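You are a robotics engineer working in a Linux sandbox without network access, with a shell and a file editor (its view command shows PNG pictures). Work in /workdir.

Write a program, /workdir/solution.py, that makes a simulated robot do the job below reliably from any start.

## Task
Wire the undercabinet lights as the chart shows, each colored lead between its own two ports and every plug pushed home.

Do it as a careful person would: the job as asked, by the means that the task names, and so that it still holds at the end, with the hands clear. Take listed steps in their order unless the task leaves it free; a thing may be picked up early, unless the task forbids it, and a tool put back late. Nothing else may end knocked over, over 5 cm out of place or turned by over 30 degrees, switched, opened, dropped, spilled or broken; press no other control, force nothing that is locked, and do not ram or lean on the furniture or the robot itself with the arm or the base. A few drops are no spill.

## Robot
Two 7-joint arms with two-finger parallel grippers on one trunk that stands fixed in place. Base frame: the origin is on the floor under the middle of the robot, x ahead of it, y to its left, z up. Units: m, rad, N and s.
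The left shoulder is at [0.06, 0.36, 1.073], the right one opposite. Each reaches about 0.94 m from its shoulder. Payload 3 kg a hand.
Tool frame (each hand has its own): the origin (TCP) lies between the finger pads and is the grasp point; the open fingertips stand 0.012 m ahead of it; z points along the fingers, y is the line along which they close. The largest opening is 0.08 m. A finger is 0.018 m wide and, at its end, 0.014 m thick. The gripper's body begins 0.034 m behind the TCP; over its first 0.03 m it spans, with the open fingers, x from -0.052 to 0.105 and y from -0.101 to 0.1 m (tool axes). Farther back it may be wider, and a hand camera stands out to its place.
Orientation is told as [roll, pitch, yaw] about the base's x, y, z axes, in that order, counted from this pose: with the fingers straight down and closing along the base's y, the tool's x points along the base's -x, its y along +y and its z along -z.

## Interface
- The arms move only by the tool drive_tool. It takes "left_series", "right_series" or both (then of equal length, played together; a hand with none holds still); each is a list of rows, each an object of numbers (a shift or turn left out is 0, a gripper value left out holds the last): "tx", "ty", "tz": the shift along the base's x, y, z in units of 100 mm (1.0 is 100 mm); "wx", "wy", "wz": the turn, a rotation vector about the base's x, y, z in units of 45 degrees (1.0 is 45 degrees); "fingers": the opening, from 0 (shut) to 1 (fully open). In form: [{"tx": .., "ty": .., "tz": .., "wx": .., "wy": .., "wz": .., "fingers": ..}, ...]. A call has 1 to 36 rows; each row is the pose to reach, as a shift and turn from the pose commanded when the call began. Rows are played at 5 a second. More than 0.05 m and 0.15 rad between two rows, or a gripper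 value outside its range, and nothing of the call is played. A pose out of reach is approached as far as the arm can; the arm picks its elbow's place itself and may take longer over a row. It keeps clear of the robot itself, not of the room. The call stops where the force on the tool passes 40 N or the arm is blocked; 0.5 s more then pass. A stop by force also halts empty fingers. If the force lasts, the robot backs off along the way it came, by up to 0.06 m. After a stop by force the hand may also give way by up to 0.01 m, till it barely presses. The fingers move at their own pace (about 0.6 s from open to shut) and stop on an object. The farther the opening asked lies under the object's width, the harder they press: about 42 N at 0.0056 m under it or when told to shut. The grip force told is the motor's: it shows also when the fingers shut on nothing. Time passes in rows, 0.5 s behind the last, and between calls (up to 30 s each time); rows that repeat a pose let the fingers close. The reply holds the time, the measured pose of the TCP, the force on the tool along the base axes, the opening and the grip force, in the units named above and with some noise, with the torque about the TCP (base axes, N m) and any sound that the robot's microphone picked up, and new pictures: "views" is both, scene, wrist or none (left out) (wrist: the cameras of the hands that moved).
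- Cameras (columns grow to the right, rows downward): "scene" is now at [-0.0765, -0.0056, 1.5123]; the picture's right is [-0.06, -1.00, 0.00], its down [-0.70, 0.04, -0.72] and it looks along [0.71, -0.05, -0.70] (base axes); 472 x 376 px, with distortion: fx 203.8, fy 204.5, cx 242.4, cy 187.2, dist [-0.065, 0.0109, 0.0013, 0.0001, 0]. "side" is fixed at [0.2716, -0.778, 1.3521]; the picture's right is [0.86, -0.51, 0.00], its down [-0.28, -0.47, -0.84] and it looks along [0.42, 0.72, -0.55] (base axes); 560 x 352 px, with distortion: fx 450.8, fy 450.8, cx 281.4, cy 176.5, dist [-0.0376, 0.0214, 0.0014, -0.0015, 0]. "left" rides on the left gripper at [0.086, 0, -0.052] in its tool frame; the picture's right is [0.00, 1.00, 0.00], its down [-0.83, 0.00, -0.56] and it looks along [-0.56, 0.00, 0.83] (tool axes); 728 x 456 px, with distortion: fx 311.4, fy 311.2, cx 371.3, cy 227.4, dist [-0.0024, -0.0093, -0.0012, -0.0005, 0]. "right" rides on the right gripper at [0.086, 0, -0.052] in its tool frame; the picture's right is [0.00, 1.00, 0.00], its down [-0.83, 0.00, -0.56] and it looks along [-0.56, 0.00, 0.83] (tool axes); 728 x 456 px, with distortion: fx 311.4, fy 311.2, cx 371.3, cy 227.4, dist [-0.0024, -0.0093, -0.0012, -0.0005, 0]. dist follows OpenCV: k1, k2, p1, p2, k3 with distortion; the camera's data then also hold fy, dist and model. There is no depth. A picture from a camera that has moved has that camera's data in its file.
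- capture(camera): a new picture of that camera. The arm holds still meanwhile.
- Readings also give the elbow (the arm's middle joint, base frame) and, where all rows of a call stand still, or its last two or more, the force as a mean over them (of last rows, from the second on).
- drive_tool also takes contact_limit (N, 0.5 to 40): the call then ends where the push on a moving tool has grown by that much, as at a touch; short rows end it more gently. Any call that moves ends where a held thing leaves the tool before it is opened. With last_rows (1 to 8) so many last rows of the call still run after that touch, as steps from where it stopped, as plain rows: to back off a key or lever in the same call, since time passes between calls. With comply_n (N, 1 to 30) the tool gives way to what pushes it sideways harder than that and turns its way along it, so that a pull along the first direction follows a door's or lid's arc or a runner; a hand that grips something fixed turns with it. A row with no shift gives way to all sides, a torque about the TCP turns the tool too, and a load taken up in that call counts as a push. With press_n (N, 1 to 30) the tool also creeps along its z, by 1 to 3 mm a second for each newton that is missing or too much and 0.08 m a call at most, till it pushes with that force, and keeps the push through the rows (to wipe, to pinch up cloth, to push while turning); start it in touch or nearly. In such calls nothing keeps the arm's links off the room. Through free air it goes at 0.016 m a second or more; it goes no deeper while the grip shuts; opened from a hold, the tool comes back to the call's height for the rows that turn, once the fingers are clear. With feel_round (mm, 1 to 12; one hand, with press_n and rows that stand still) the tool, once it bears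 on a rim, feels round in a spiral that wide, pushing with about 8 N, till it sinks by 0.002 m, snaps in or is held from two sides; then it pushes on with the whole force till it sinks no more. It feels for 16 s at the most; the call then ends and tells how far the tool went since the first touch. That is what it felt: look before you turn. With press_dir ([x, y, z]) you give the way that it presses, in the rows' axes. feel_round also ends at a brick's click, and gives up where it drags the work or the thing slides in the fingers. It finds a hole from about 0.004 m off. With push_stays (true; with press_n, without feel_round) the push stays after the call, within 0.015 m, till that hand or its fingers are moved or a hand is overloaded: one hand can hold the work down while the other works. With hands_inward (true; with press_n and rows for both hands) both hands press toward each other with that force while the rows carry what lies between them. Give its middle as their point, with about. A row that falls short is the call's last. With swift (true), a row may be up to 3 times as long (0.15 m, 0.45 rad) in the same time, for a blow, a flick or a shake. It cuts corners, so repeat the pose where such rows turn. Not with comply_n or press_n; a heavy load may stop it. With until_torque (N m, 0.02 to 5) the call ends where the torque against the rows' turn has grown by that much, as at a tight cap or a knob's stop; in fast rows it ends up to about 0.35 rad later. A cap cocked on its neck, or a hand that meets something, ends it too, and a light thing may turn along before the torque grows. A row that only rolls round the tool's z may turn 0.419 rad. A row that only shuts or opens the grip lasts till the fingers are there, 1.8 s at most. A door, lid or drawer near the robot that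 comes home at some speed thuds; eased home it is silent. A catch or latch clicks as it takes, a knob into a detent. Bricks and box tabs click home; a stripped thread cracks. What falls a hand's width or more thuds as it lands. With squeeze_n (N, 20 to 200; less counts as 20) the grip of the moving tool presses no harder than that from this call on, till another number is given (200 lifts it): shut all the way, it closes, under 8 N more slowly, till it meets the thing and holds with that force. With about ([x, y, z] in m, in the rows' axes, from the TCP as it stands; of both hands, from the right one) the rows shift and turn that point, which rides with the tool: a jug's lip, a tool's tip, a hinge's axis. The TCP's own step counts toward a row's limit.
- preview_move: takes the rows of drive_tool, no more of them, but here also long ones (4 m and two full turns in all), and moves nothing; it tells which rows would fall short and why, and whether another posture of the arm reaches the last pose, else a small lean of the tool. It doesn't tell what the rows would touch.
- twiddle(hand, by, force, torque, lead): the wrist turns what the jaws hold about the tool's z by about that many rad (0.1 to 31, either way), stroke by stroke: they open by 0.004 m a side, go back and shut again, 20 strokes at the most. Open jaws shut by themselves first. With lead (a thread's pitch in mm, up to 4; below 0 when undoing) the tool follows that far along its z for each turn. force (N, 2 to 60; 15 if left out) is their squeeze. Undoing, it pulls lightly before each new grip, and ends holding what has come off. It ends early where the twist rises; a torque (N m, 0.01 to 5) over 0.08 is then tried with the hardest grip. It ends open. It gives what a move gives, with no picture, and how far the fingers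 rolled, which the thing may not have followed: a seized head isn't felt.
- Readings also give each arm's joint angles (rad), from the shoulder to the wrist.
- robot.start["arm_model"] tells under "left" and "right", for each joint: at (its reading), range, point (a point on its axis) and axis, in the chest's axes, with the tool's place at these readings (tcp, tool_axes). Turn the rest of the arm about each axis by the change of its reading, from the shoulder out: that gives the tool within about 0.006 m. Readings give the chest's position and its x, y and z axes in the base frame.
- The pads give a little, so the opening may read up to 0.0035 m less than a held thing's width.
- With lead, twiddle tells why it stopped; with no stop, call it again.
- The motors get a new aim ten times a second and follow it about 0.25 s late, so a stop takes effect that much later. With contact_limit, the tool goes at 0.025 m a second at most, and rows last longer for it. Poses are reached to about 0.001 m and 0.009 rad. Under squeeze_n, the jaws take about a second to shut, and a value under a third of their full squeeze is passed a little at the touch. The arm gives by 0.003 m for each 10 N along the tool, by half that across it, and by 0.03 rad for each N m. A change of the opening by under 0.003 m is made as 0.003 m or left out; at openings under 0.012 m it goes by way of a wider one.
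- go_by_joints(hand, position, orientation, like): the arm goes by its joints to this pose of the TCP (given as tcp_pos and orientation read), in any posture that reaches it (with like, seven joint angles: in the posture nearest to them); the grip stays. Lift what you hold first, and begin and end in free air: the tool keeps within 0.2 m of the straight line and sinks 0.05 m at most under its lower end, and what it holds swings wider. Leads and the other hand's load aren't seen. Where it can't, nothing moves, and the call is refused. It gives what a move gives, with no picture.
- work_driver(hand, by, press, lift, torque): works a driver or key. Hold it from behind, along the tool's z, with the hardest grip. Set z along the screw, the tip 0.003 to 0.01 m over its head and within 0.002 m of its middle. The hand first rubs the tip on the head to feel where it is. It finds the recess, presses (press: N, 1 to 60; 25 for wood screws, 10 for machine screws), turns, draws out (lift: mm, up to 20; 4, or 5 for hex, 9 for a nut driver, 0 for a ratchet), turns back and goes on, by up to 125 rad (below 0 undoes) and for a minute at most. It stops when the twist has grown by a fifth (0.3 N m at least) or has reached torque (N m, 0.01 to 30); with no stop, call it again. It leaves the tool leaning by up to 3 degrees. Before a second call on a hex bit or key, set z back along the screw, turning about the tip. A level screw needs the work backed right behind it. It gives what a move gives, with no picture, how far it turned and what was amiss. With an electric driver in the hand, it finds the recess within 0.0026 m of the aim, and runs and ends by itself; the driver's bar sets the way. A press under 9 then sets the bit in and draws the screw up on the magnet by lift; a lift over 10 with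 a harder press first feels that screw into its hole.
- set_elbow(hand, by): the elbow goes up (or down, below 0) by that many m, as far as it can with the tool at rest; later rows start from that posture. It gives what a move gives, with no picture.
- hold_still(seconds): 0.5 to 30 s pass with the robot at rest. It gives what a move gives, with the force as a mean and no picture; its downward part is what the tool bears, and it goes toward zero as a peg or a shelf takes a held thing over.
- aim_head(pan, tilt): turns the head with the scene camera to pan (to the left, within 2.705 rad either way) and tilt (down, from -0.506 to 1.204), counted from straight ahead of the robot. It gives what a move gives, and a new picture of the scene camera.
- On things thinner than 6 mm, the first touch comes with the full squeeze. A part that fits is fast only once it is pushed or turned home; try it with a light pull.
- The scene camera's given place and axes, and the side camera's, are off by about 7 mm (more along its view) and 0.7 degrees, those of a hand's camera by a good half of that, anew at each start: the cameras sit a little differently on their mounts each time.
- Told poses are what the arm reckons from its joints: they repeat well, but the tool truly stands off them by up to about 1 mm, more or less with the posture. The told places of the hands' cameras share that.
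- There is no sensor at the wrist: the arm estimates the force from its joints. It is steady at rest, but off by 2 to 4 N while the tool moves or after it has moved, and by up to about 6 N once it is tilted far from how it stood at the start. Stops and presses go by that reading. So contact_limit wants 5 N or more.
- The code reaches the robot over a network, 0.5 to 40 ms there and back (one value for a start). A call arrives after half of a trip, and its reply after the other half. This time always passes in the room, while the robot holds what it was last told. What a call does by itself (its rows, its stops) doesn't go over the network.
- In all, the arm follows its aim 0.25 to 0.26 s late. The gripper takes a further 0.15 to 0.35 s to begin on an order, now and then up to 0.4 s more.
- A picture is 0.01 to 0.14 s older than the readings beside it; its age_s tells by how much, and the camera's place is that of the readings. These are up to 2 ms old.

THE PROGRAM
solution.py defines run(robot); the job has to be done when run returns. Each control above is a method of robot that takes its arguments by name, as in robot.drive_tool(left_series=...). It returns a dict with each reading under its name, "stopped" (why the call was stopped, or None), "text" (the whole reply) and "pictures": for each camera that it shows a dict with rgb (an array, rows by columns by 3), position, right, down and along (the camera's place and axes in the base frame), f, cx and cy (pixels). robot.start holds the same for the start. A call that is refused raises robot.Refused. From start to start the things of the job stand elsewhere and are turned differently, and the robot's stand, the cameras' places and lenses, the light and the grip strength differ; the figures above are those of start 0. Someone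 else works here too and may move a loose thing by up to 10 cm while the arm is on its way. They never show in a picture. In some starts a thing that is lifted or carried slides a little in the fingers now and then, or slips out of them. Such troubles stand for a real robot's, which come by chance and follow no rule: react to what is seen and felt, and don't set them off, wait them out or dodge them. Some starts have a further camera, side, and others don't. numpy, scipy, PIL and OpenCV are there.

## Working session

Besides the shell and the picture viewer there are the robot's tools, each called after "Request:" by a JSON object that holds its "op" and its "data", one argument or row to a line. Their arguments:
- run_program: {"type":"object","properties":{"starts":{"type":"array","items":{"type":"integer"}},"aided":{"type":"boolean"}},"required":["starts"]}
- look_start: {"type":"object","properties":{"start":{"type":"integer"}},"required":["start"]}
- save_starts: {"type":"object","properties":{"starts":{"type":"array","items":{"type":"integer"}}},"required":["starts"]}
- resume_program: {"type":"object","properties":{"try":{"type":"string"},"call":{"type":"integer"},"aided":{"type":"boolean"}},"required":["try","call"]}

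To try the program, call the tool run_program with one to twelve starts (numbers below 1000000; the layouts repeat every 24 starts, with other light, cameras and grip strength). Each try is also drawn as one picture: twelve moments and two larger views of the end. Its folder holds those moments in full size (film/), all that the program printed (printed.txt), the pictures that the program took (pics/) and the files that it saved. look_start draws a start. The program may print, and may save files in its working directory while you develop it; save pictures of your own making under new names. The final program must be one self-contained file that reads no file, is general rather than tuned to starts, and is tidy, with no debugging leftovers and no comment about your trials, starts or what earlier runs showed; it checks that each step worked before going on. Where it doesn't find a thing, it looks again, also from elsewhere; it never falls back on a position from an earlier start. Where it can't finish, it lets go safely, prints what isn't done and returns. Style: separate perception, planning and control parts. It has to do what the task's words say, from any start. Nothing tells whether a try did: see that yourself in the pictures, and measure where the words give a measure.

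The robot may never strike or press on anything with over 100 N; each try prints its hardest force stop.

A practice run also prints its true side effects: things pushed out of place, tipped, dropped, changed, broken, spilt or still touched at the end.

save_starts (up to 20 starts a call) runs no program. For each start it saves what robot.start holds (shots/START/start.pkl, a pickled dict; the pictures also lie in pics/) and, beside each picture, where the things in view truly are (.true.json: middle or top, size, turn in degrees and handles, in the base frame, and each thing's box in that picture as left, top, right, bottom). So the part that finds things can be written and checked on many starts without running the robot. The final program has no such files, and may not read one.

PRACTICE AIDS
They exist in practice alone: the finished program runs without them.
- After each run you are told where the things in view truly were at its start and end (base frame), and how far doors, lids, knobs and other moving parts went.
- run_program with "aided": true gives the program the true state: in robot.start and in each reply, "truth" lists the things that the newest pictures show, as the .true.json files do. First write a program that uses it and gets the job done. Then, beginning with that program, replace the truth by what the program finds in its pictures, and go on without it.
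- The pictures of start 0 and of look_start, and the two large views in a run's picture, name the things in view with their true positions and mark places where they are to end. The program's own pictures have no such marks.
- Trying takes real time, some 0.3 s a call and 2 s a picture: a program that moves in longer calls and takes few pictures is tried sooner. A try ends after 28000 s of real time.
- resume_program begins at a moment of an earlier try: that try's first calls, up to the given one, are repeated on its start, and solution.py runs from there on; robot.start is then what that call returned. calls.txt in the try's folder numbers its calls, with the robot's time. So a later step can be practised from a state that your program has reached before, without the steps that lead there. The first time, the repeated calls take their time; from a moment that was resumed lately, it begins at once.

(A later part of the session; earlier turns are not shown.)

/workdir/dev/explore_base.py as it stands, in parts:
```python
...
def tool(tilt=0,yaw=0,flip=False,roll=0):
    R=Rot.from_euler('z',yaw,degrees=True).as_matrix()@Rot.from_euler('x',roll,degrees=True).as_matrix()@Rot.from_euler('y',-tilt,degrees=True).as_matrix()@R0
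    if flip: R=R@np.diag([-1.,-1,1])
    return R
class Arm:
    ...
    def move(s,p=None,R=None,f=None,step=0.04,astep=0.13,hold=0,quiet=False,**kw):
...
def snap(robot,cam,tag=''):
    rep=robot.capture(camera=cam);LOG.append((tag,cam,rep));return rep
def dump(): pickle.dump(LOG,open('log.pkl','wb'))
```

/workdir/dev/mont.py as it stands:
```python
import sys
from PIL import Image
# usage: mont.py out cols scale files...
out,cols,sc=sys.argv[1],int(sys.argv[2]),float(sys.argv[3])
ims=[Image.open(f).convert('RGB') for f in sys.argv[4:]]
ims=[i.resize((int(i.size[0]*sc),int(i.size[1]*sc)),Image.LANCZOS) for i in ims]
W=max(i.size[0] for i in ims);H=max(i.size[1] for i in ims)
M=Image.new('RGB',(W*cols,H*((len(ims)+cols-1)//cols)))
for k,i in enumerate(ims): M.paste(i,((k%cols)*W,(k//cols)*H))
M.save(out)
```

View /workdir/v/a.png

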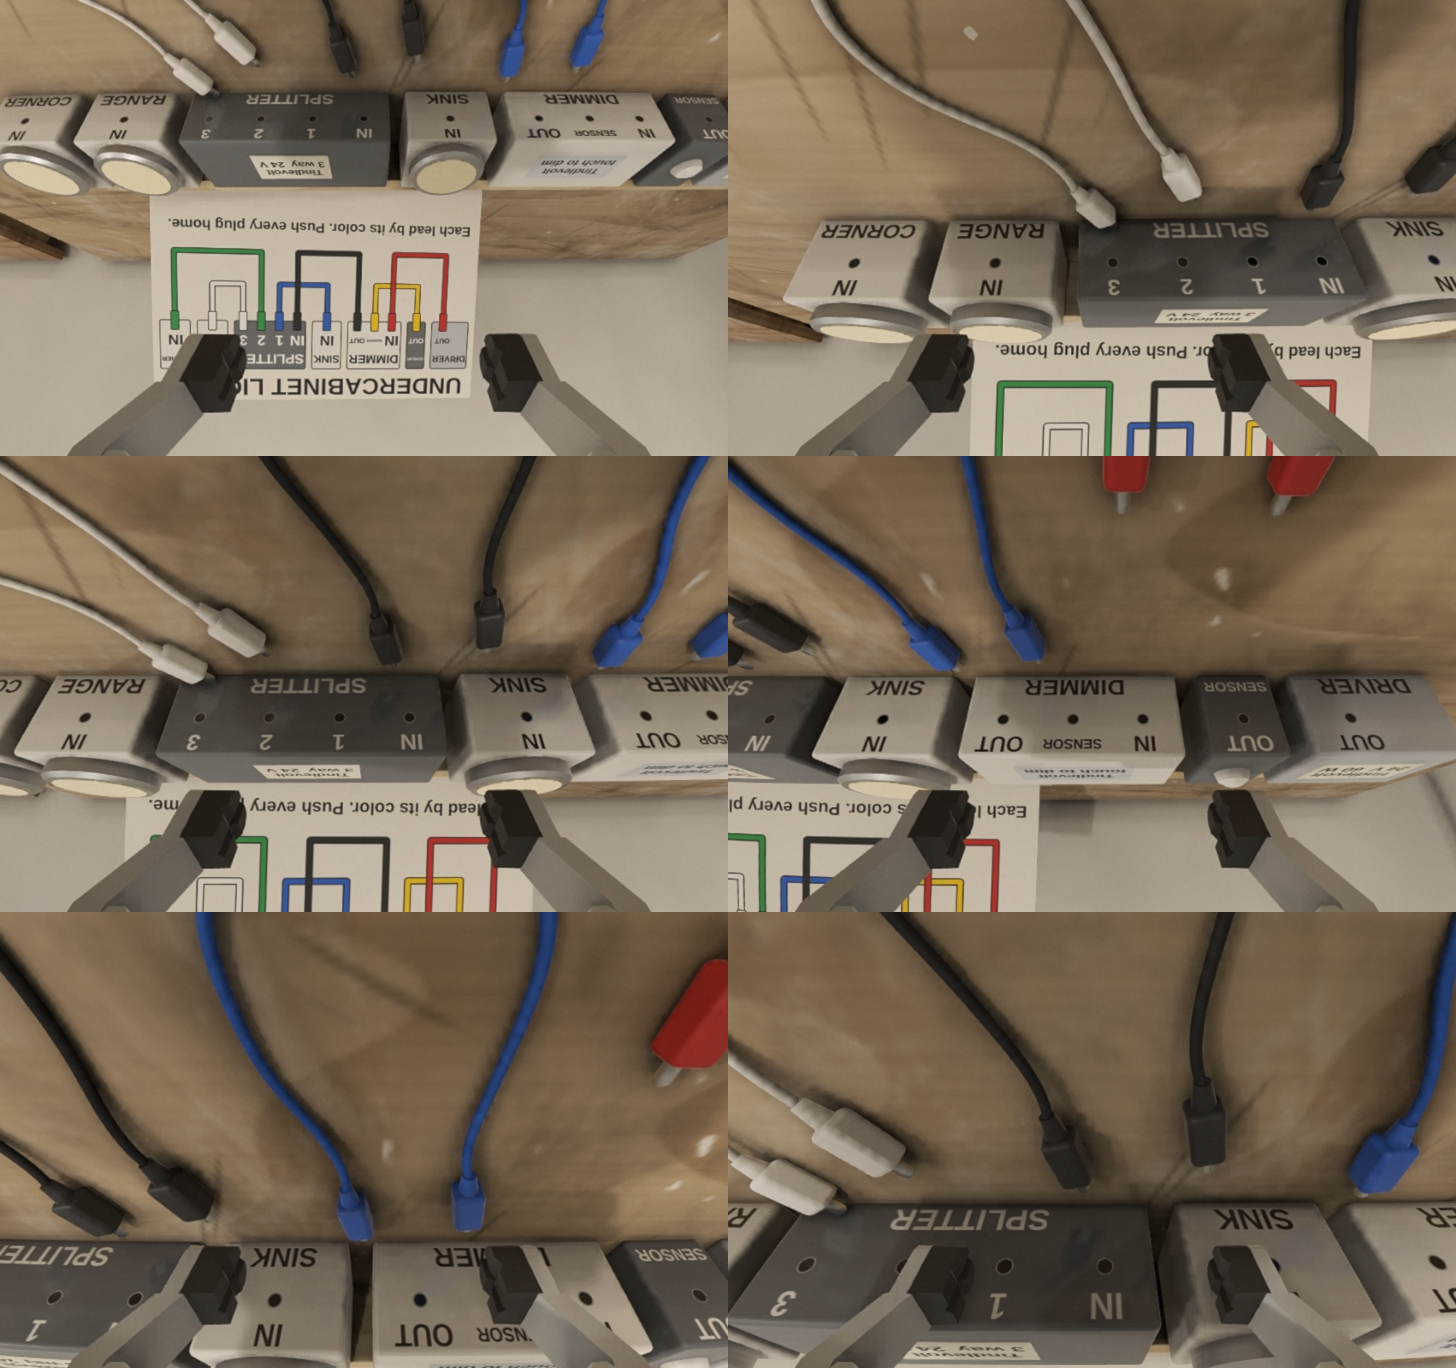

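```bash
cd /workdir; cat > dev/geo.py <<'E'
import numpy as np, cv2, json, pickle
from PIL import Image
from scipy.spatial.transform import Rotation as Rot
class Cam:
    def __init__(s,d,rgb=None):
        s.p=np.array(d['position'],float)
        R=np.array([d['right'],d['down'],d['along']],float).T
        u,_,vt=np.linalg.svd(R);s.R=u@vt
        s.K=np.array([[d['f'],0,d['cx']],[0,d.get('fy',d['f']),d['cy']],[0,0,1.]])
        s.dist=np.array(d.get('dist',[0]*5),float);s.rgb=d.get('rgb') if rgb is None else rgb
    def proj(s,P):
        P=np.asarray(P,float);sh=P.shape[:-1]
        q=(P.reshape(-1,3)-s.p)@s.R
        x,y=q[:,0]/q[:,2],q[:,1]/q[:,2];k1,k2,p1,p2,k3=s.dist;r=x*x+y*y;g=1+r*(k1+r*(k2+r*k3))
        xd=x*g+2*p1*x*y+p2*(r+2*x*x);yd=y*g+p1*(r+2*y*y)+2*p2*x*y
        return np.stack([s.K[0,0]*xd+s.K[0,2],s.K[1,1]*yd+s.K[1,2]],-1).reshape(sh+(2,))
    def ray(s,uv):
        uv=np.asarray(uv,float);sh=uv.shape[:-1]
        n=cv2.undistortPoints(uv.reshape(-1,1,2),s.K,s.dist).reshape(-1,2)
        d=np.c_[n,np.ones(len(n))]@s.R.T
        return (d/np.linalg.norm(d,axis=1,keepdims=True)).reshape(sh+(3,))
    def hit(s,uv,axis,val):
        d=s.ray(uv);t=(val-s.p[axis])/d[...,axis];return s.p+d*t[...,None]
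def load(path):
    d=json.load(open(path.replace('.png','.json')));return Cam(d,np.array(Image.open(path).convert('RGB')))
def tri(obs):
    A=np.zeros((3,3));b=np.zeros(3)
    for c,uv in obs:
        d=c.ray(uv);M=np.eye(3)-np.outer(d,d);A+=M;b+=M@c.p
    P=np.linalg.solve(A,b);return P,[np.round(c.proj(P)-uv,1) for c,uv in obs]
def rect(c,o,ex,ey,w,h,res):
    u,v=np.meshgrid(np.arange(int(w/res))*res,np.arange(int(h/res))*res)
    P=np.array(o)+u[...,None]*np.array(ex)+v[...,None]*np.array(ey)
    m=c.proj(P).astype(np.float32)
    return cv2.remap(c.rgb,m[...,0],m[...,1],cv2.INTER_CUBIC)
E
cat > dev/kin.py <<'E'
import numpy as np,pickle
from scipy.spatial.transform import Rotation as Rot
from scipy.optimize import least_squares
class Kin:
    def __init__(s,m,chest=(0,0,1.073)):
        s.q0=np.array(m['at']);s.rng=np.array(m['range']);s.pt=np.array(m['point'])+chest;s.ax=np.array(m['axis']);s.ax/=np.linalg.norm(s.ax,axis=1)[:,None]
        s.tcp=np.array(m['tcp'])+chest;s.R=np.array(m['tool_axes']).T
    def fk(s,q,pts=False):
        R=np.eye(3);t=np.zeros(3);P=[]
        for i in range(7):
            P.append(R@s.pt[i]+t)
            Ri=Rot.from_rotvec(s.ax[i]*(q[i]-s.q0[i])).as_matrix()
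            t=t+R@(s.pt[i]-Ri@s.pt[i]);R=R@Ri
        return (R@s.tcp+t,R@s.R)+((P,) if pts else ())
    def ik(s,p,R,q):
        q=np.array(q)
        def f(x):
            a,b=s.fk(x);return np.r_[a-p,0.2*Rot.from_matrix(b@R.T).as_rotvec(),0.001*(x-q)]
        r=least_squares(f,np.clip(q,s.rng[:,0]+.011,s.rng[:,1]-.011),bounds=(s.rng[:,0]+.01,s.rng[:,1]-.01));return r.x,np.linalg.norm(r.fun[:6])
E
cd dev; python3 - <<'E'
from geo import *
P='../runs/003_start0/pics/'
a,b,c,d,e,f=[load(P+n+'_right.png') for n in ['004','008','010','015','020','022']]
print('sink',tri([(a,(450,118)),(b,(1434-728,260)),(c,(527,717-456)),(d,(882-728,719-456)),(e,(274,1300-912))]))
print('spIN',tri([(a,(363,119)),(b,(1322-728,261)),(c,(409,717-456)),(d,(769-728,719-456)),(f,(1105-728,1266-912))]))
print('sp3',tri([(a,(208,119)),(b,(1113-728,262)),(c,(199,717-456)),(f,(805-728,1267-912))]))
ims=[]
for cam in (b,c,d):
    ims.append(rect(cam,(0.80,0.25,0.82),(0,-1,0),(0,0,-1),0.7,0.09,0.0004))
Image.fromarray(np.vstack(ims)).save('../v/a.png')
from kin import *
import sys
exec(open('explore_base.py').read())
st=pickle.load(open('../shots/0/start.pkl','rb'))
K=Kin(st['arm_model']['right'])
for t in (0,5,10,15):
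    for y in (-0.45,-0.3,-0.15,0,0.05,0.1):
        q,e=K.ik(np.array([0.79,y,0.77]),tool(t),[0.213, 0.843, 0.08, 1.574, -0.195, 0.562, 0.419])
        print(t,y,np.round(q,2),round(e,4))
E
```

```text
sink (array([ 0.80300005, -0.08159262,  0.77672375]), [array([ 0.2, -0.2]), array([ 0.8, -0.4]), array([-1.1, -0.2]), array([0.7, 0.2]), array([-0.5,  0.9])])
spIN (array([ 0.80285332, -0.15730342,  0.77677069]), [array([ 0.7, -0.9]), array([ 0.1, -0.1]), array([-0.7,  0.4]), array([0.7, 0. ]), array([-1. ,  1.3])])
sp3 (array([ 0.80308581, -0.29256482,  0.7765627 ]), [array([ 1.4, -0.1]), array([-0.6,  0.2]), array([-0.3,  1. ]), array([-1.3, -1.3])])
0 -0.45 [-0.2   0.99  0.1   1.32 -0.12  0.83 -0.06] 0.0
0 -0.3 [-0.    0.98  0.11  1.34 -0.13  0.82  0.15] 0.0
0 -0.15 [ 0.2   1.09  0.12  1.15 -0.14  0.91  0.34] 0.0
0 0 [ 0.45  1.45  0.01  0.47 -0.02  1.19  0.46] 0.0093
0 0.05 [ 0.51  1.46  0.01  0.47 -0.01  1.13  0.51] 0.0262
0 0.1 [ 0.56  1.46  0.01  0.47 -0.01  1.06  0.56] 0.0452
5 -0.45 [-0.22  0.96  0.12  1.43 -0.13  0.68 -0.06] 0.0
5 -0.3 [-0.01  0.95  0.11  1.44 -0.15  0.67  0.17] 0.0
5 -0.15 [ 0.21  1.04  0.1   1.27 -0.16  0.76  0.37] 0.0
5 0 [ 0.43  1.38  0.09  0.61 -0.15  1.07  0.51] 0.0001
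5 0.05 [ 0.53  1.47 -0.03  0.47 -0.01  1.08  0.53] 0.0162
5 0.1 [ 0.58  1.47 -0.04  0.47 -0.01  1.02  0.58] 0.0357
10 -0.45 [-0.24  0.93  0.13  1.51 -0.15  0.54 -0.05] 0.0
10 -0.3 [-0.01  0.92  0.1   1.53 -0.18  0.53  0.19] 0.0
10 -0.15 [ 0.22  1.    0.08  1.36 -0.19  0.62  0.41] 0.0
10 0 [ 0.43  1.25  0.07  0.88 -0.19  0.86  0.56] 0.0
10 0.05 [ 0.55  1.47 -0.07  0.47 -0.02  1.03  0.56] 0.0064
10 0.1 [ 0.6   1.48 -0.09  0.47 -0.01  0.97  0.61] 0.0266
15 -0.45 [-0.27  0.91  0.15  1.58 -0.18  0.4  -0.03] 0.0
15 -0.3 [-0.    0.9   0.09  1.6  -0.21  0.39  0.23] 0.0
15 -0.15 [ 0.25  0.97  0.04  1.44 -0.22  0.48  0.45] 0.0
15 0 [ 0.45  1.19  0.03  1.02 -0.22  0.71  0.62] 0.0
15 0.05 [ 0.52  1.38  0.03  0.67 -0.21  0.88  0.64] 0.0
15 0.1 [ 0.63  1.49 -0.14  0.47 -0.01  0.91  0.64] 0.018
```

View /workdir/v/a.png

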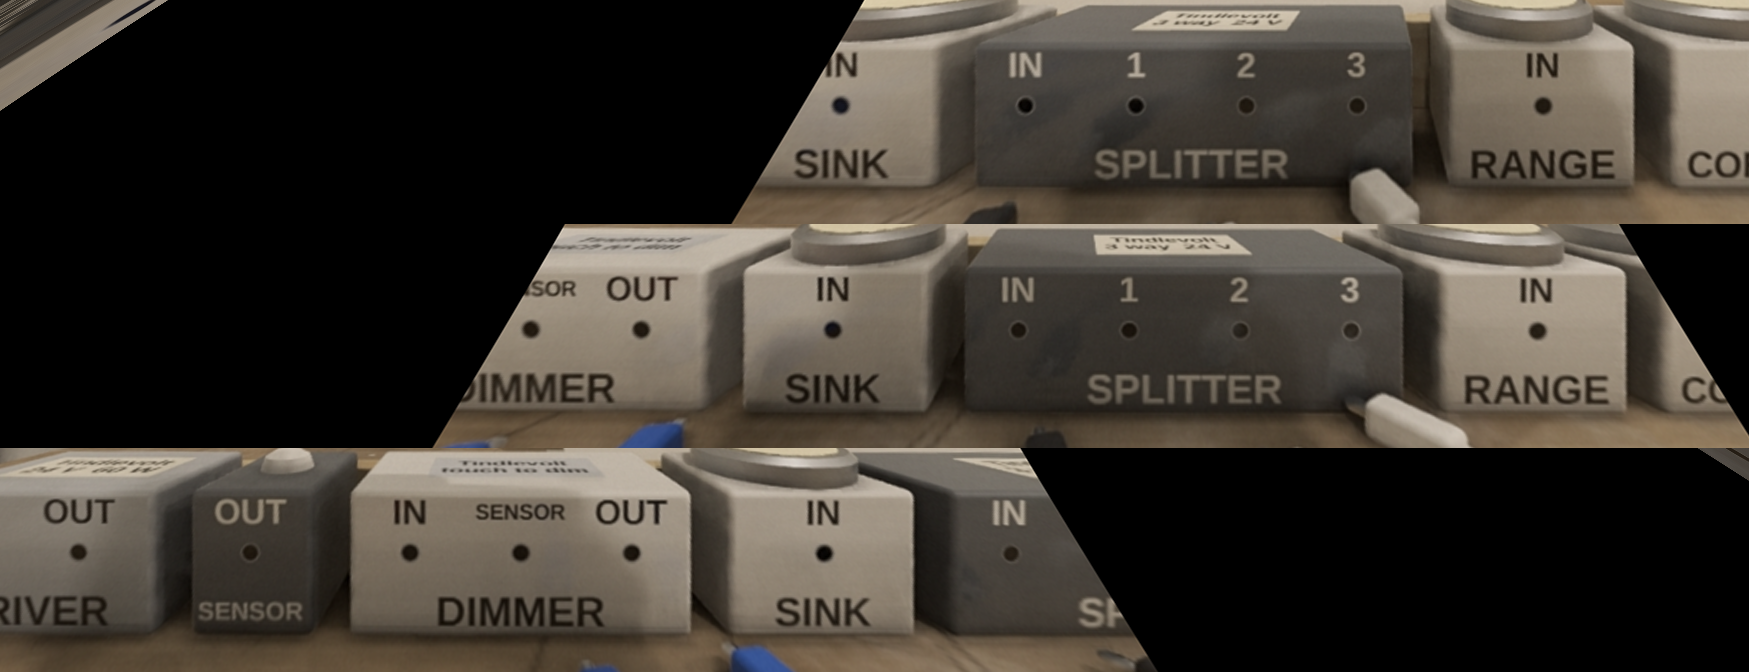

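```bash
cd /workdir; cat dev/explore_base.py - > solution.py <<'E'
def truth(rep,name):
    return [t for t in rep['truth'] if t['name']==name]
def run(robot):
    L=Arm(robot,'left');R=Arm(robot,'right')
    L.move([0.66,0.16,0.90],tool(10,-70))
    T=10
    c=np.array([0.758,-0.169,0.747]);yaw=16
    R.move(c+[0,0,0.10],tool(T,yaw),f=0.035)
    snap(robot,'right')
    R.move(c+[0,0,0.03],hold=2)
    snap(robot,'right')
    R.move(c+[0,0,0.0095],step=0.01,hold=2)
    snap(robot,'right')
    R.move(f=0,hold=4)
    snap(robot,'right')
    R.move(c+[-0.02,0,0.04],step=0.01,hold=2)
    rep=snap(robot,'right');print(truth(rep,'black plug'))
    L.move([0.70,0.02,0.83],tool(12,-90))
    snap(robot,'left')
    R.move([0.76,-0.1573,0.775+0.0095],tool(T,0),step=0.01,hold=2)
    rep=snap(robot,'right');print(truth(rep,'black plug'))
    snap(robot,'left')
    for k in range(16):
        rep=R.move(R.p+[0.002,0,0],hold=2)
        print(truth(rep,'black plug'))
        if abs(rep['right_wrist_force'][0])>25 or rep['stopped']:break
    print(rep['text'])
    rep=snap(robot,'right');print(truth(rep,'black plug'))
    snap(robot,'left');snap(robot,'side')
    dump()
E
```

```text
(no output)
```

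Request:
{"op": "run_program", "data": {
  "starts": [0],
  "aided": true
}}

```text
start 0: the program ran to its end; ended at 34 s after 35 calls; force stops 0; side effects: ul black lead b is still touched; picture: runs/004_start0/film.png
truly, at the start (base frame, m): yellow lead middle [0.532, 0.25, 0.74]; yellow plug middle [0.628, 0.228, 0.747], turned -119.0 degrees; yellow plug middle [0.601, 0.179, 0.747], turned -119.0 degrees; red lead middle [0.562, 0.1, 0.742]; red plug middle [0.658, 0.127, 0.747], turned -91.0 degrees; red plug middle [0.657, 0.071, 0.747], turned -91.0 degrees; blue lead middle [0.663, -0.023, 0.743]; blue plug middle [0.752, 0.021, 0.747], turned -80.0 degrees; blue plug middle [0.762, -0.034, 0.747], turned -80.0 degrees; black lead middle [0.659, -0.168, 0.743]; black plug middle [0.743, -0.115, 0.747], turned -74.0 degrees; black plug middle [0.758, -0.169, 0.747], turned -74.0 degrees; white lead middle [0.688, -0.334, 0.743]; white plug middle [0.75, -0.252, 0.747], turned -58.0 degrees; white plug middle [0.779, -0.299, 0.747], turned -58.0 degrees; green lead middle [0.534, -0.309, 0.741]
truly, at the end (base frame, m): yellow lead middle [0.532, 0.25, 0.74]; yellow plug middle [0.628, 0.228, 0.747], turned -119.0 degrees; yellow plug middle [0.601, 0.179, 0.747], turned -119.0 degrees; red lead middle [0.562, 0.1, 0.742]; red plug middle [0.658, 0.127, 0.747], turned -91.0 degrees; red plug middle [0.657, 0.071, 0.747], turned -91.0 degrees; blue lead middle [0.663, -0.023, 0.743]; blue plug middle [0.752, 0.021, 0.747], turned -80.0 degrees; blue plug middle [0.762, -0.034, 0.747], turned -80.0 degrees; black lead middle [0.673, -0.152, 0.751]; black plug middle [0.743, -0.114, 0.747], turned -83.0 degrees; black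 plug middle [0.786, -0.154, 0.775], turned -90.0 degrees; white lead middle [0.688, -0.334, 0.743]; white plug middle [0.75, -0.252, 0.747], turned -58.0 degrees; white plug middle [0.779, -0.299, 0.747], turned -58.0 degrees; green lead middle [0.534, -0.309, 0.741]
944, 0.01, 1.424, -0.091, 0.616, 0.344] stop None
[{'name': 'black plug', 'centre': [0.743, -0.114, 0.747], 'size': [0.014, 0.014, 0.048], 'yaw': -83.0, 'tilt': 90, 'foot_top_z': [0.74, 0.754]}, {'name': 'black plug', 'centre': [0.782, -0.154, 0.775], 'size': [0.014, 0.014, 0.048], 'yaw': -89.0, 'tilt': 90, 'foot_top_z': [0.768, 0.782]}]
right t 32.4 err [-4.5  3.5  0.1] aerr [0.1 0.3 0.4] p [0.7855, -0.1538, 0.7846] F [-16.9, 1.2, 3.7] w 0.013 41.3 q [0.272, 0.953, 0.012, 1.408, -0.091, 0.621, 0.34] stop None
[{'name': 'black plug', 'centre': [0.743, -0.114, 0.747], 'size': [0.014, 0.014, 0.048], 'yaw': -83.0, 'tilt': 90, 'foot_top_z': [0.74, 0.754]}, {'name': 'black plug', 'centre': [0.785, -0.154, 0.775], 'size': [0.014, 0.014, 0.048], 'yaw': -89.0, 'tilt': 90, 'foot_top_z': [0.768, 0.782]}]
right t 33.6 err [-5.7  3.3  0.2] aerr [0.1 0.4 0.2] p [0.7863, -0.154, 0.7847] F [-20.7, 0.0, 5.3] w 0.013 41.5 q [0.272, 0.955, 0.01, 1.401, -0.091, 0.625, 0.344] stop None
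[{'name': 'black plug', 'centre': [0.743, -0.114, 0.747], 'size': [0.014, 0.014, 0.048], 'yaw': -83.0, 'tilt': 90, 'foot_top_z': [0.74, 0.754]}, {'name': 'black plug', 'centre': [0.786, -0.154, 0.775], 'size': [0.014, 0.014, 0.048], 'yaw': -90.0, 'tilt': 90, 'foot_top_z': [0.768, 0.782]}]
time_s: 33.6
left_tcp_pos: [0.6995, 0.0201, 0.83]
left_orientation: [0.005, -0.206, -1.571]
left_wrist_force: [-0.4, 0.9, 0.4]
left_mean force: [-0.44, 1.04, 0.44]
left_wrist_torque: [-0.35, -0.13, -0.02]
left_gripper_width: 0.0799
left_finger_force: 0.1
left_joint angles: [0.201, 0.831, 0.314, 1.541, -0.065, 0.71, -1.117]
left_elbow: [0.3349, 0.2779, 1.2279]
right_tcp_pos: [0.7863, -0.154, 0.7847]
right_orientation: [0.002, -0.167, 0.003]
right_wrist_force: [-20.7, 0.0, 5.3]
right_mean force: [-20.69, -0.03, 5.28]
right_wrist_torque: [0.27, -0.23, -0.25]
right_gripper_width: 0.013
right_finger_force: 41.5
right_joint angles: [0.272, 0.955, 0.01, 1.401, -0.091, 0.625, 0.344]
right_elbow: [0.354, -0.2771, 1.188]
right joints allow a turn about the tool's z of: [2.094, -4.363]
chest position: [-0.0005, -0.0001, 1.0731]
chest axes: [[1.0, 0.0, 0.0005], [0.0, 1.0, -0.0001], [-0.0005, 0.0001, 1.0]]
head pan, tilt: [-0.063, 0.773]
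[{'name': 'black plug', 'centre': [0.743, -0.114, 0.747], 'size': [0.014, 0.014, 0.048], 'yaw': -83.0, 'tilt': 90, 'foot_top_z': [0.74, 0.754]}, {'name': 'black plug', 'centre': [0.786, -0.154, 0.775], 'size': [0.014, 0.014, 0.048], 'yaw': -90.0, 'tilt': 90, 'foot_top_z': [0.768, 0.782]}]
```

```bash
cd /workdir; cat > dev/pr.sh <<'E'
grep -v '^\(left\|right\)_\|^chest\|^head\|^time_s\|joints allow' runs/$1*/printed.txt | sed -e "s/'name': //g; s/'size': \[0.014, 0.014, 0.048\], //g; s/'centre': //g; s/, 'foot_top_z'/ z/g; s/ q \[[^]]*\]//"
E
bash dev/pr.sh 004 | cut -c1-200; P=runs/004_start0/pics; ls $P | grep png; python3 dev/mont.py v/a.png 2 1 $(ls $P/*.png | tail -n +6 | head -9)
```

```text
left t 2.6 err [ 0.5 -0.1 -0.1] aerr [-0.1  0.1 -0.1] p [0.6605, 0.1599, 0.8999] F [-0.7, 2.2, 0.6] w 0.0799 0.0 stop None
right t 5.1 err [-0.3  0.1  0.1] aerr [-0.2  0.1 -0. ] p [0.7577, -0.1689, 0.8471] F [-0.2, -1.3, 1.7] w 0.0354 0.2 stop None
right t 6.5 err [-0.2  0.4 -0.6] aerr [-0.2  0.  -0. ] p [0.7578, -0.1686, 0.7764] F [-0.5, -2.4, 1.9] w 0.0354 0.1 stop None
right t 8.1 err [0.2 0.3 0. ] aerr [-0.2  0.  -0. ] p [0.7582, -0.1687, 0.7565] F [-0.7, -3.6, 2.4] w 0.0354 0.1 stop None
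right t 10.1 err [0.2 0.3 0. ] aerr [-0.2 -0.1 -0.1] p [0.7582, -0.1687, 0.7565] F [-0.8, -3.4, 2.4] w 0.013 42.2 stop None
right t 11.9 err [ 0.1  0.3 -0.8] aerr [-0.2  0.  -0.1] p [0.7381, -0.1687, 0.7862] F [-0.5, -3.5, -0.1] w 0.013 42.3 stop None
[{'black plug', [0.743, -0.115, 0.747], 'yaw': -74.0, 'tilt': 90 z: [0.74, 0.754]}, {'black plug', [0.738, -0.169, 0.777], 'yaw': -74.0, 'tilt': 90 z: [0.77, 0.784]}]
left t 13.6 err [ 0.3 -0.7  0. ] aerr [ 0.3 -0.2 -0. ] p [0.7003, 0.0193, 0.83] F [1.4, 0.4, 1.3] w 0.0799 0.0 stop None
right t 15.1 err [-0.5 -0.1 -0.3] aerr [0. 0. 0.] p [0.7595, -0.1574, 0.7842] F [-2.0, -3.3, 1.1] w 0.013 42.2 stop None
[{'black plug', [0.743, -0.115, 0.747], 'yaw': -77.0, 'tilt': 90 z: [0.74, 0.754]}, {'black plug', [0.759, -0.157, 0.775], 'yaw': -90.0, 'tilt': 90 z: [0.768, 0.782]}]
right t 16.4 err [ 0.4 -0.3 -0.2] aerr [0. 0. 0.] p [0.7624, -0.1576, 0.7843] F [-2.4, -2.9, 2.1] w 0.013 42.0 stop None
[{'black plug', [0.743, -0.115, 0.747], 'yaw': -78.0, 'tilt': 90 z: [0.74, 0.754]}, {'black plug', [0.762, -0.157, 0.775], 'yaw': -90.0, 'tilt': 90 z: [0.768, 0.782]}]
right t 17.5 err [ 0.3 -0.3 -0.2] aerr [0. 0. 0.] p [0.7643, -0.1576, 0.7843] F [-2.1, -2.3, -0.4] w 0.013 41.8 stop None
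[{'black plug', [0.743, -0.115, 0.747], 'yaw': -78.0, 'tilt': 90 z: [0.74, 0.754]}, {'black plug', [0.764, -0.158, 0.775], 'yaw': -90.0, 'tilt': 90 z: [0.768, 0.782]}]
right t 18.7 err [ 0.  -0.3  0.1] aerr [0. 0. 0.] p [0.766, -0.1576, 0.7846] F [-2.1, -0.7, 0.3] w 0.013 42.2 stop None
[{'black plug', [0.743, -0.115, 0.747], 'yaw': -79.0, 'tilt': 90 z: [0.74, 0.754]}, {'black plug', [0.766, -0.157, 0.775], 'yaw': -90.0, 'tilt': 90 z: [0.768, 0.782]}]
right t 19.8 err [ 0.2 -0.6 -0.3] aerr [ 0.  -0.1  0. ] p [0.7682, -0.1579, 0.7842] F [-2.2, -1.5, -0.4] w 0.013 41.7 stop None
[{'black plug', [0.743, -0.115, 0.747], 'yaw': -79.0, 'tilt': 90 z: [0.74, 0.754]}, {'black plug', [0.768, -0.158, 0.775], 'yaw': -90.0, 'tilt': 90 z: [0.768, 0.782]}]
right t 21.0 err [ 0.   0.7 -0.1] aerr [0. 0. 0.] p [0.77, -0.1566, 0.7844] F [-2.3, -1.3, 1.0] w 0.013 42.0 stop None
[{'black plug', [0.743, -0.115, 0.747], 'yaw': -80.0, 'tilt': 90 z: [0.74, 0.754]}, {'black plug', [0.77, -0.157, 0.775], 'yaw': -90.0, 'tilt': 90 z: [0.768, 0.782]}]
right t 22.1 err [ 0.   0.3 -0.3] aerr [0. 0. 0.] p [0.772, -0.157, 0.7842] F [-0.4, -3.6, 2.2] w 0.013 42.4 stop None
[{'black plug', [0.743, -0.115, 0.747], 'yaw': -80.0, 'tilt': 90 z: [0.74, 0.754]}, {'black plug', [0.772, -0.157, 0.775], 'yaw': -90.0, 'tilt': 90 z: [0.768, 0.782]}]
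right t 23.3 err [ 0.   0.1 -0.4] aerr [0. 0. 0.] p [0.774, -0.1572, 0.7841] F [-1.3, -2.0, 2.8] w 0.013 42.4 stop None
[{'black plug', [0.743, -0.115, 0.747], 'yaw': -81.0, 'tilt': 90 z: [0.74, 0.754]}, {'black plug', [0.774, -0.157, 0.775], 'yaw': -90.0, 'tilt': 90 z: [0.768, 0.782]}]
right t 24.4 err [ 0.  -0.1 -0.2] aerr [0. 0. 0.] p [0.776, -0.1574, 0.7843] F [-1.7, -0.7, 2.2] w 0.013 42.2 stop None
[{'black plug', [0.743, -0.115, 0.747], 'yaw': -81.0, 'tilt': 90 z: [0.74, 0.754]}, {'black plug', [0.776, -0.157, 0.775], 'yaw': -90.0, 'tilt': 90 z: [0.768, 0.782]}]
right t 25.6 err [-1.2  0.3 -0.3] aerr [-0.   0.1  0.1] p [0.7768, -0.157, 0.7842] F [-6.2, -1.9, 2.8] w 0.013 42.2 stop None
[{'black plug', [0.743, -0.115, 0.747], 'yaw': -82.0, 'tilt': 90 z: [0.74, 0.754]}, {'black plug', [0.776, -0.157, 0.774], 'yaw': -90.0, 'tilt': 90 z: [0.767, 0.781]}]
right t 26.7 err [-1.4  3.1  0.1] aerr [0.1 0.1 0.3] p [0.7786, -0.1542, 0.7846] F [-6.1, 1.4, 2.5] w 0.013 41.7 stop None
[{'black plug', [0.743, -0.115, 0.747], 'yaw': -82.0, 'tilt': 90 z: [0.74, 0.754]}, {'black plug', [0.778, -0.154, 0.775], 'yaw': -89.0, 'tilt': 90 z: [0.768, 0.782]}]
right t 27.9 err [-2.7  3.2  0.3] aerr [0.1 0.2 0.4] p [0.7793, -0.1541, 0.7848] F [-10.6, 1.0, 2.4] w 0.013 41.6 stop None
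[{'black plug', [0.743, -0.115, 0.747], 'yaw': -82.0, 'tilt': 90 z: [0.74, 0.754]}, {'black plug', [0.779, -0.154, 0.775], 'yaw': -89.0, 'tilt': 90 z: [0.768, 0.782]}]
right t 29.0 err [-3.2  3.2  0. ] aerr [0.1 0.2 0.4] p [0.7808, -0.1541, 0.7845] F [-12.7, 1.5, 2.9] w 0.013 42.0 stop None
[{'black plug', [0.743, -0.115, 0.747], 'yaw': -82.0, 'tilt': 90 z: [0.74, 0.754]}, {'black plug', [0.78, -0.154, 0.775], 'yaw': -89.0, 'tilt': 90 z: [0.768, 0.782]}]
right t 30.1 err [-4.7  3.3  0. ] aerr [0.1 0.3 0.4] p [0.7813, -0.154, 0.7845] F [-17.8, 0.4, 5.0] w 0.013 42.3 stop None
[{'black plug', [0.743, -0.115, 0.747], 'yaw': -83.0, 'tilt': 90 z: [0.74, 0.754]}, {'black plug', [0.781, -0.154, 0.775], 'yaw': -89.0, 'tilt': 90 z: [0.768, 0.782]}]
right t 31.3 err [-5.7  3.2  0.4] aerr [0.1 0.4 0.4] p [0.7823, -0.1541, 0.7849] F [-20.7, 1.2, 5.7] w 0.013 42.2 stop None
[{'black plug', [0.743, -0.114, 0.747], 'yaw': -83.0, 'tilt': 90 z: [0.74, 0.754]}, {'black plug', [0.782, -0.154, 0.775], 'yaw': -89.0, 'tilt': 90 z: [0.768, 0.782]}]
right t 32.4 err [-4.5  3.5  0.1] aerr [0.1 0.3 0.4] p [0.7855, -0.1538, 0.7846] F [-16.9, 1.2, 3.7] w 0.013 41.3 stop None
[{'black plug', [0.743, -0.114, 0.747], 'yaw': -83.0, 'tilt': 90 z: [0.74, 0.754]}, {'black plug', [0.785, -0.154, 0.775], 'yaw': -89.0, 'tilt': 90 z: [0.768, 0.782]}]
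right t 33.6 err [-5.7  3.3  0.2] aerr [0.1 0.4 0.2] p [0.7863, -0.154, 0.7847] F [-20.7, 0.0, 5.3] w 0.013 41.5 stop None
[{'black plug', [0.743, -0.114, 0.747], 'yaw': -83.0, 'tilt': 90 z: [0.74, 0.754]}, {'black plug', [0.786, -0.154, 0.775], 'yaw': -90.0, 'tilt': 90 z: [0.768, 0.782]}]
[{'black plug', [0.743, -0.114, 0.747], 'yaw': -83.0, 'tilt': 90 z: [0.74, 0.754]}, {'black plug', [0.786, -0.154, 0.775], 'yaw': -90.0, 'tilt': 90 z: [0.768, 0.782]}]
000_left.png
000_right.png
000_scene.png
000_side.png
004_right.png
006_right.png
008_right.png
011_right.png
013_right.png
015_left.png
017_right.png
019_left.png
039_right.png
040_left.png
041_side.png
```

View /workdir/v/a.png

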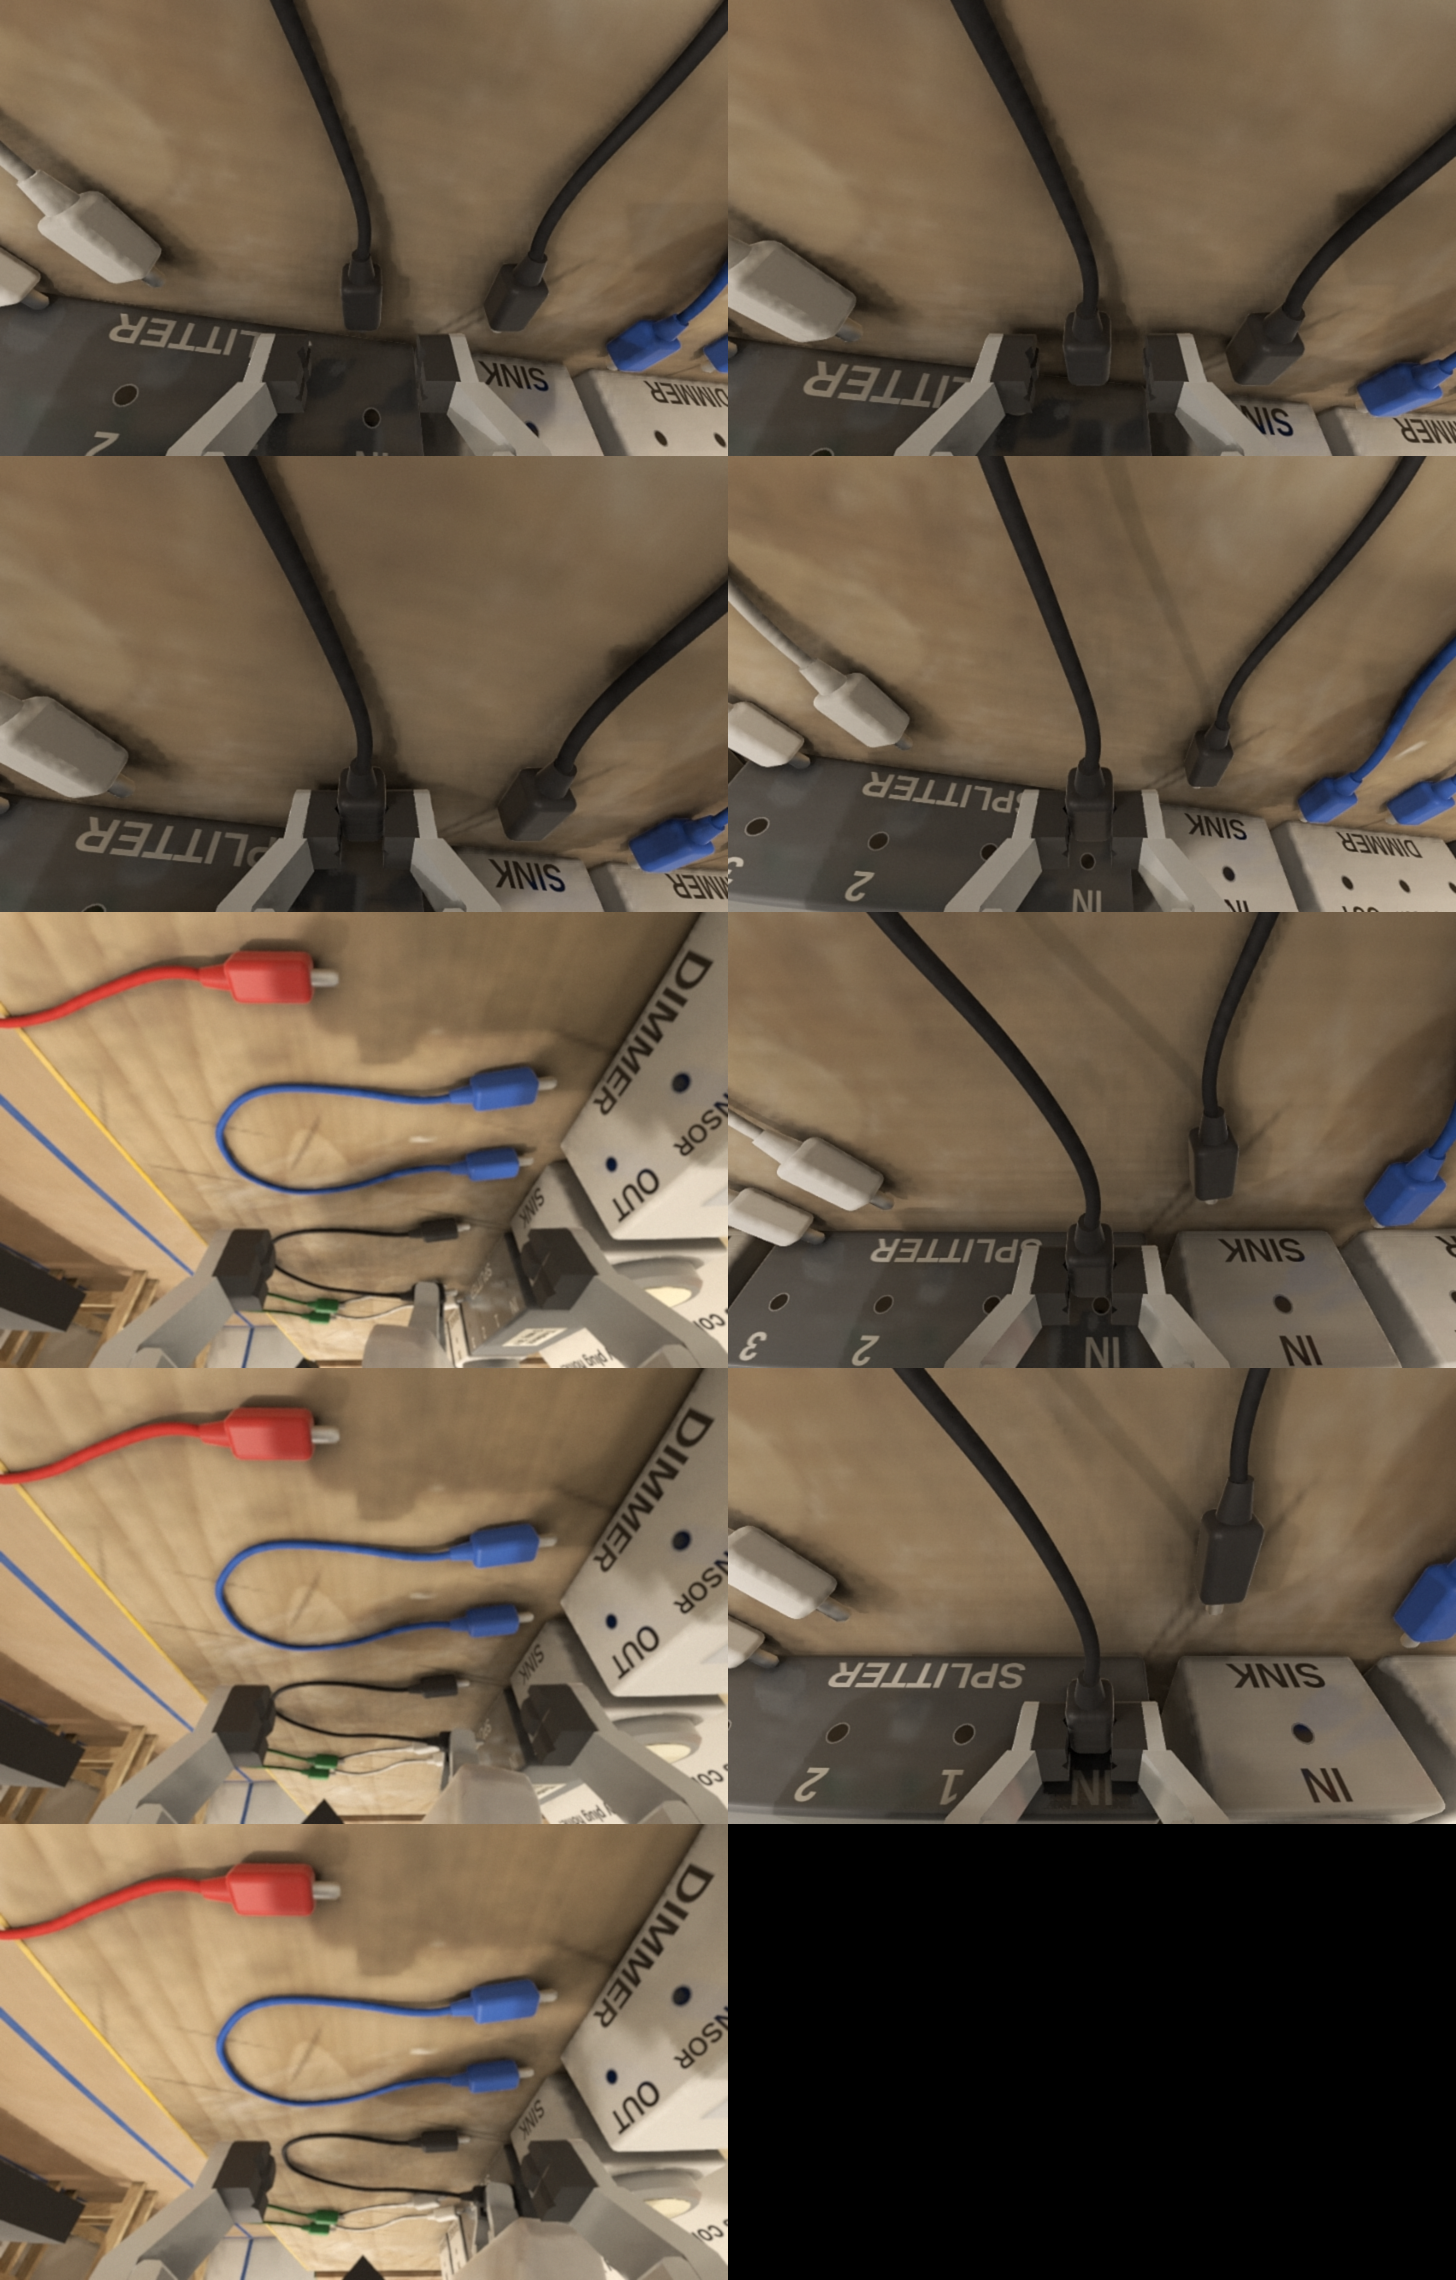

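```bash
cd /workdir/dev; python3 - <<'E'
from geo import *
P='../runs/003_start0/pics/'
a,b,c,d,e,f=[load(P+n+'_right.png') for n in ['004','008','010','015','020','022']]
print(np.round(d.hit([(u-728,718.5-456) for u in (1350,1243,1143,1073,1003,882,769)],0,0.803),4))
print(np.round(b.hit([(u-728,262) for u in (1434,1322,1253,1183,1113,995,854)],0,0.803),4))
E
cd /workdir; cat dev/explore_base.py - > solution.py <<'E'
def truth(rep,name):
    return sorted([t for t in rep['truth'] if t['name']==name],key=lambda t:-t['centre'][1])
PY=np.array([0.225,0.155,0.09,0.045,0.0,-0.079,-0.154,-0.199,-0.244,-0.289,-0.364,-0.454])
def run(robot):
    L=Arm(robot,'left');R=Arm(robot,'right')
    T=10
    for col,idx,port,A in [('red',0,0,L),('red',1,2,L),('yellow',1,3,L),('yellow',0,1,L),('blue',1,7,R),('blue',0,5,R),('black',0,4,L),('black',1,6,R),('white',1,10,R),('white',0,9,R)]:
        O=R if A is L else L
        O.move([0.58,0.40 if O is L else -0.45,1.0],tool(0),quiet=True)
        A.move([0.66,PY[port]*0.7,0.96],tool(0),f=0.03,quiet=True)
        rep=snap(robot,A.n)
        ts=truth(rep,col+' plug');print(col,ts)
        ts=[t for t in ts if not(t['centre'][2]>0.772 and t['centre'][0]>0.784)]
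        if not ts: continue
        t=ts[min(idx,len(ts)-1)]
        c=np.array(t['centre']);yaw=(t['yaw']+180)%180-90
        A.move(c+[0,0,0.08],tool(T,yaw),quiet=True)
        A.move(c+[0,0,0.0085],step=0.02,hold=1)
        A.move(f=0,hold=0)
        A.move([min(c[0],0.75),c[1],0.80],step=0.02,quiet=True)
        A.move([0.75,PY[port],0.80],tool(T,0),step=0.02,quiet=True)
        rep=A.move([0.77,PY[port],0.7835],step=0.01,hold=1)
        rep=A.move([0.795,PY[port],0.7835],step=0.002,hold=1)
        print([l for l in rep['text'].split('\n') if not l.startswith(('left','right','chest','head'))],truth(rep,col+' plug'))
        A.move([rep[A.n+'_tcp_pos'][0],PY[port],0.7835])
        A.move(f=0.024)
        A.move(A.p+[-0.005,0,0.07],quiet=True)
    R.move([0.66,-0.15,0.98],tool(0),quiet=True);snap(robot,'right')
E
```

```text
[[ 0.803   0.221   0.7778]
 [ 0.803   0.1515  0.7773]
 [ 0.803   0.087   0.7769]
 [ 0.803   0.0418  0.7766]
 [ 0.803  -0.0035  0.7764]
 [ 0.803  -0.0822  0.7762]
 [ 0.803  -0.1581  0.7763]]
[[ 0.803  -0.0831  0.7784]
 [ 0.803  -0.1575  0.7775]
 [ 0.803  -0.2021  0.7771]
 [ 0.803  -0.2472  0.7768]
 [ 0.803  -0.2921  0.7765]
 [ 0.803  -0.3681  0.7761]
 [ 0.803  -0.4598  0.7758]]
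```

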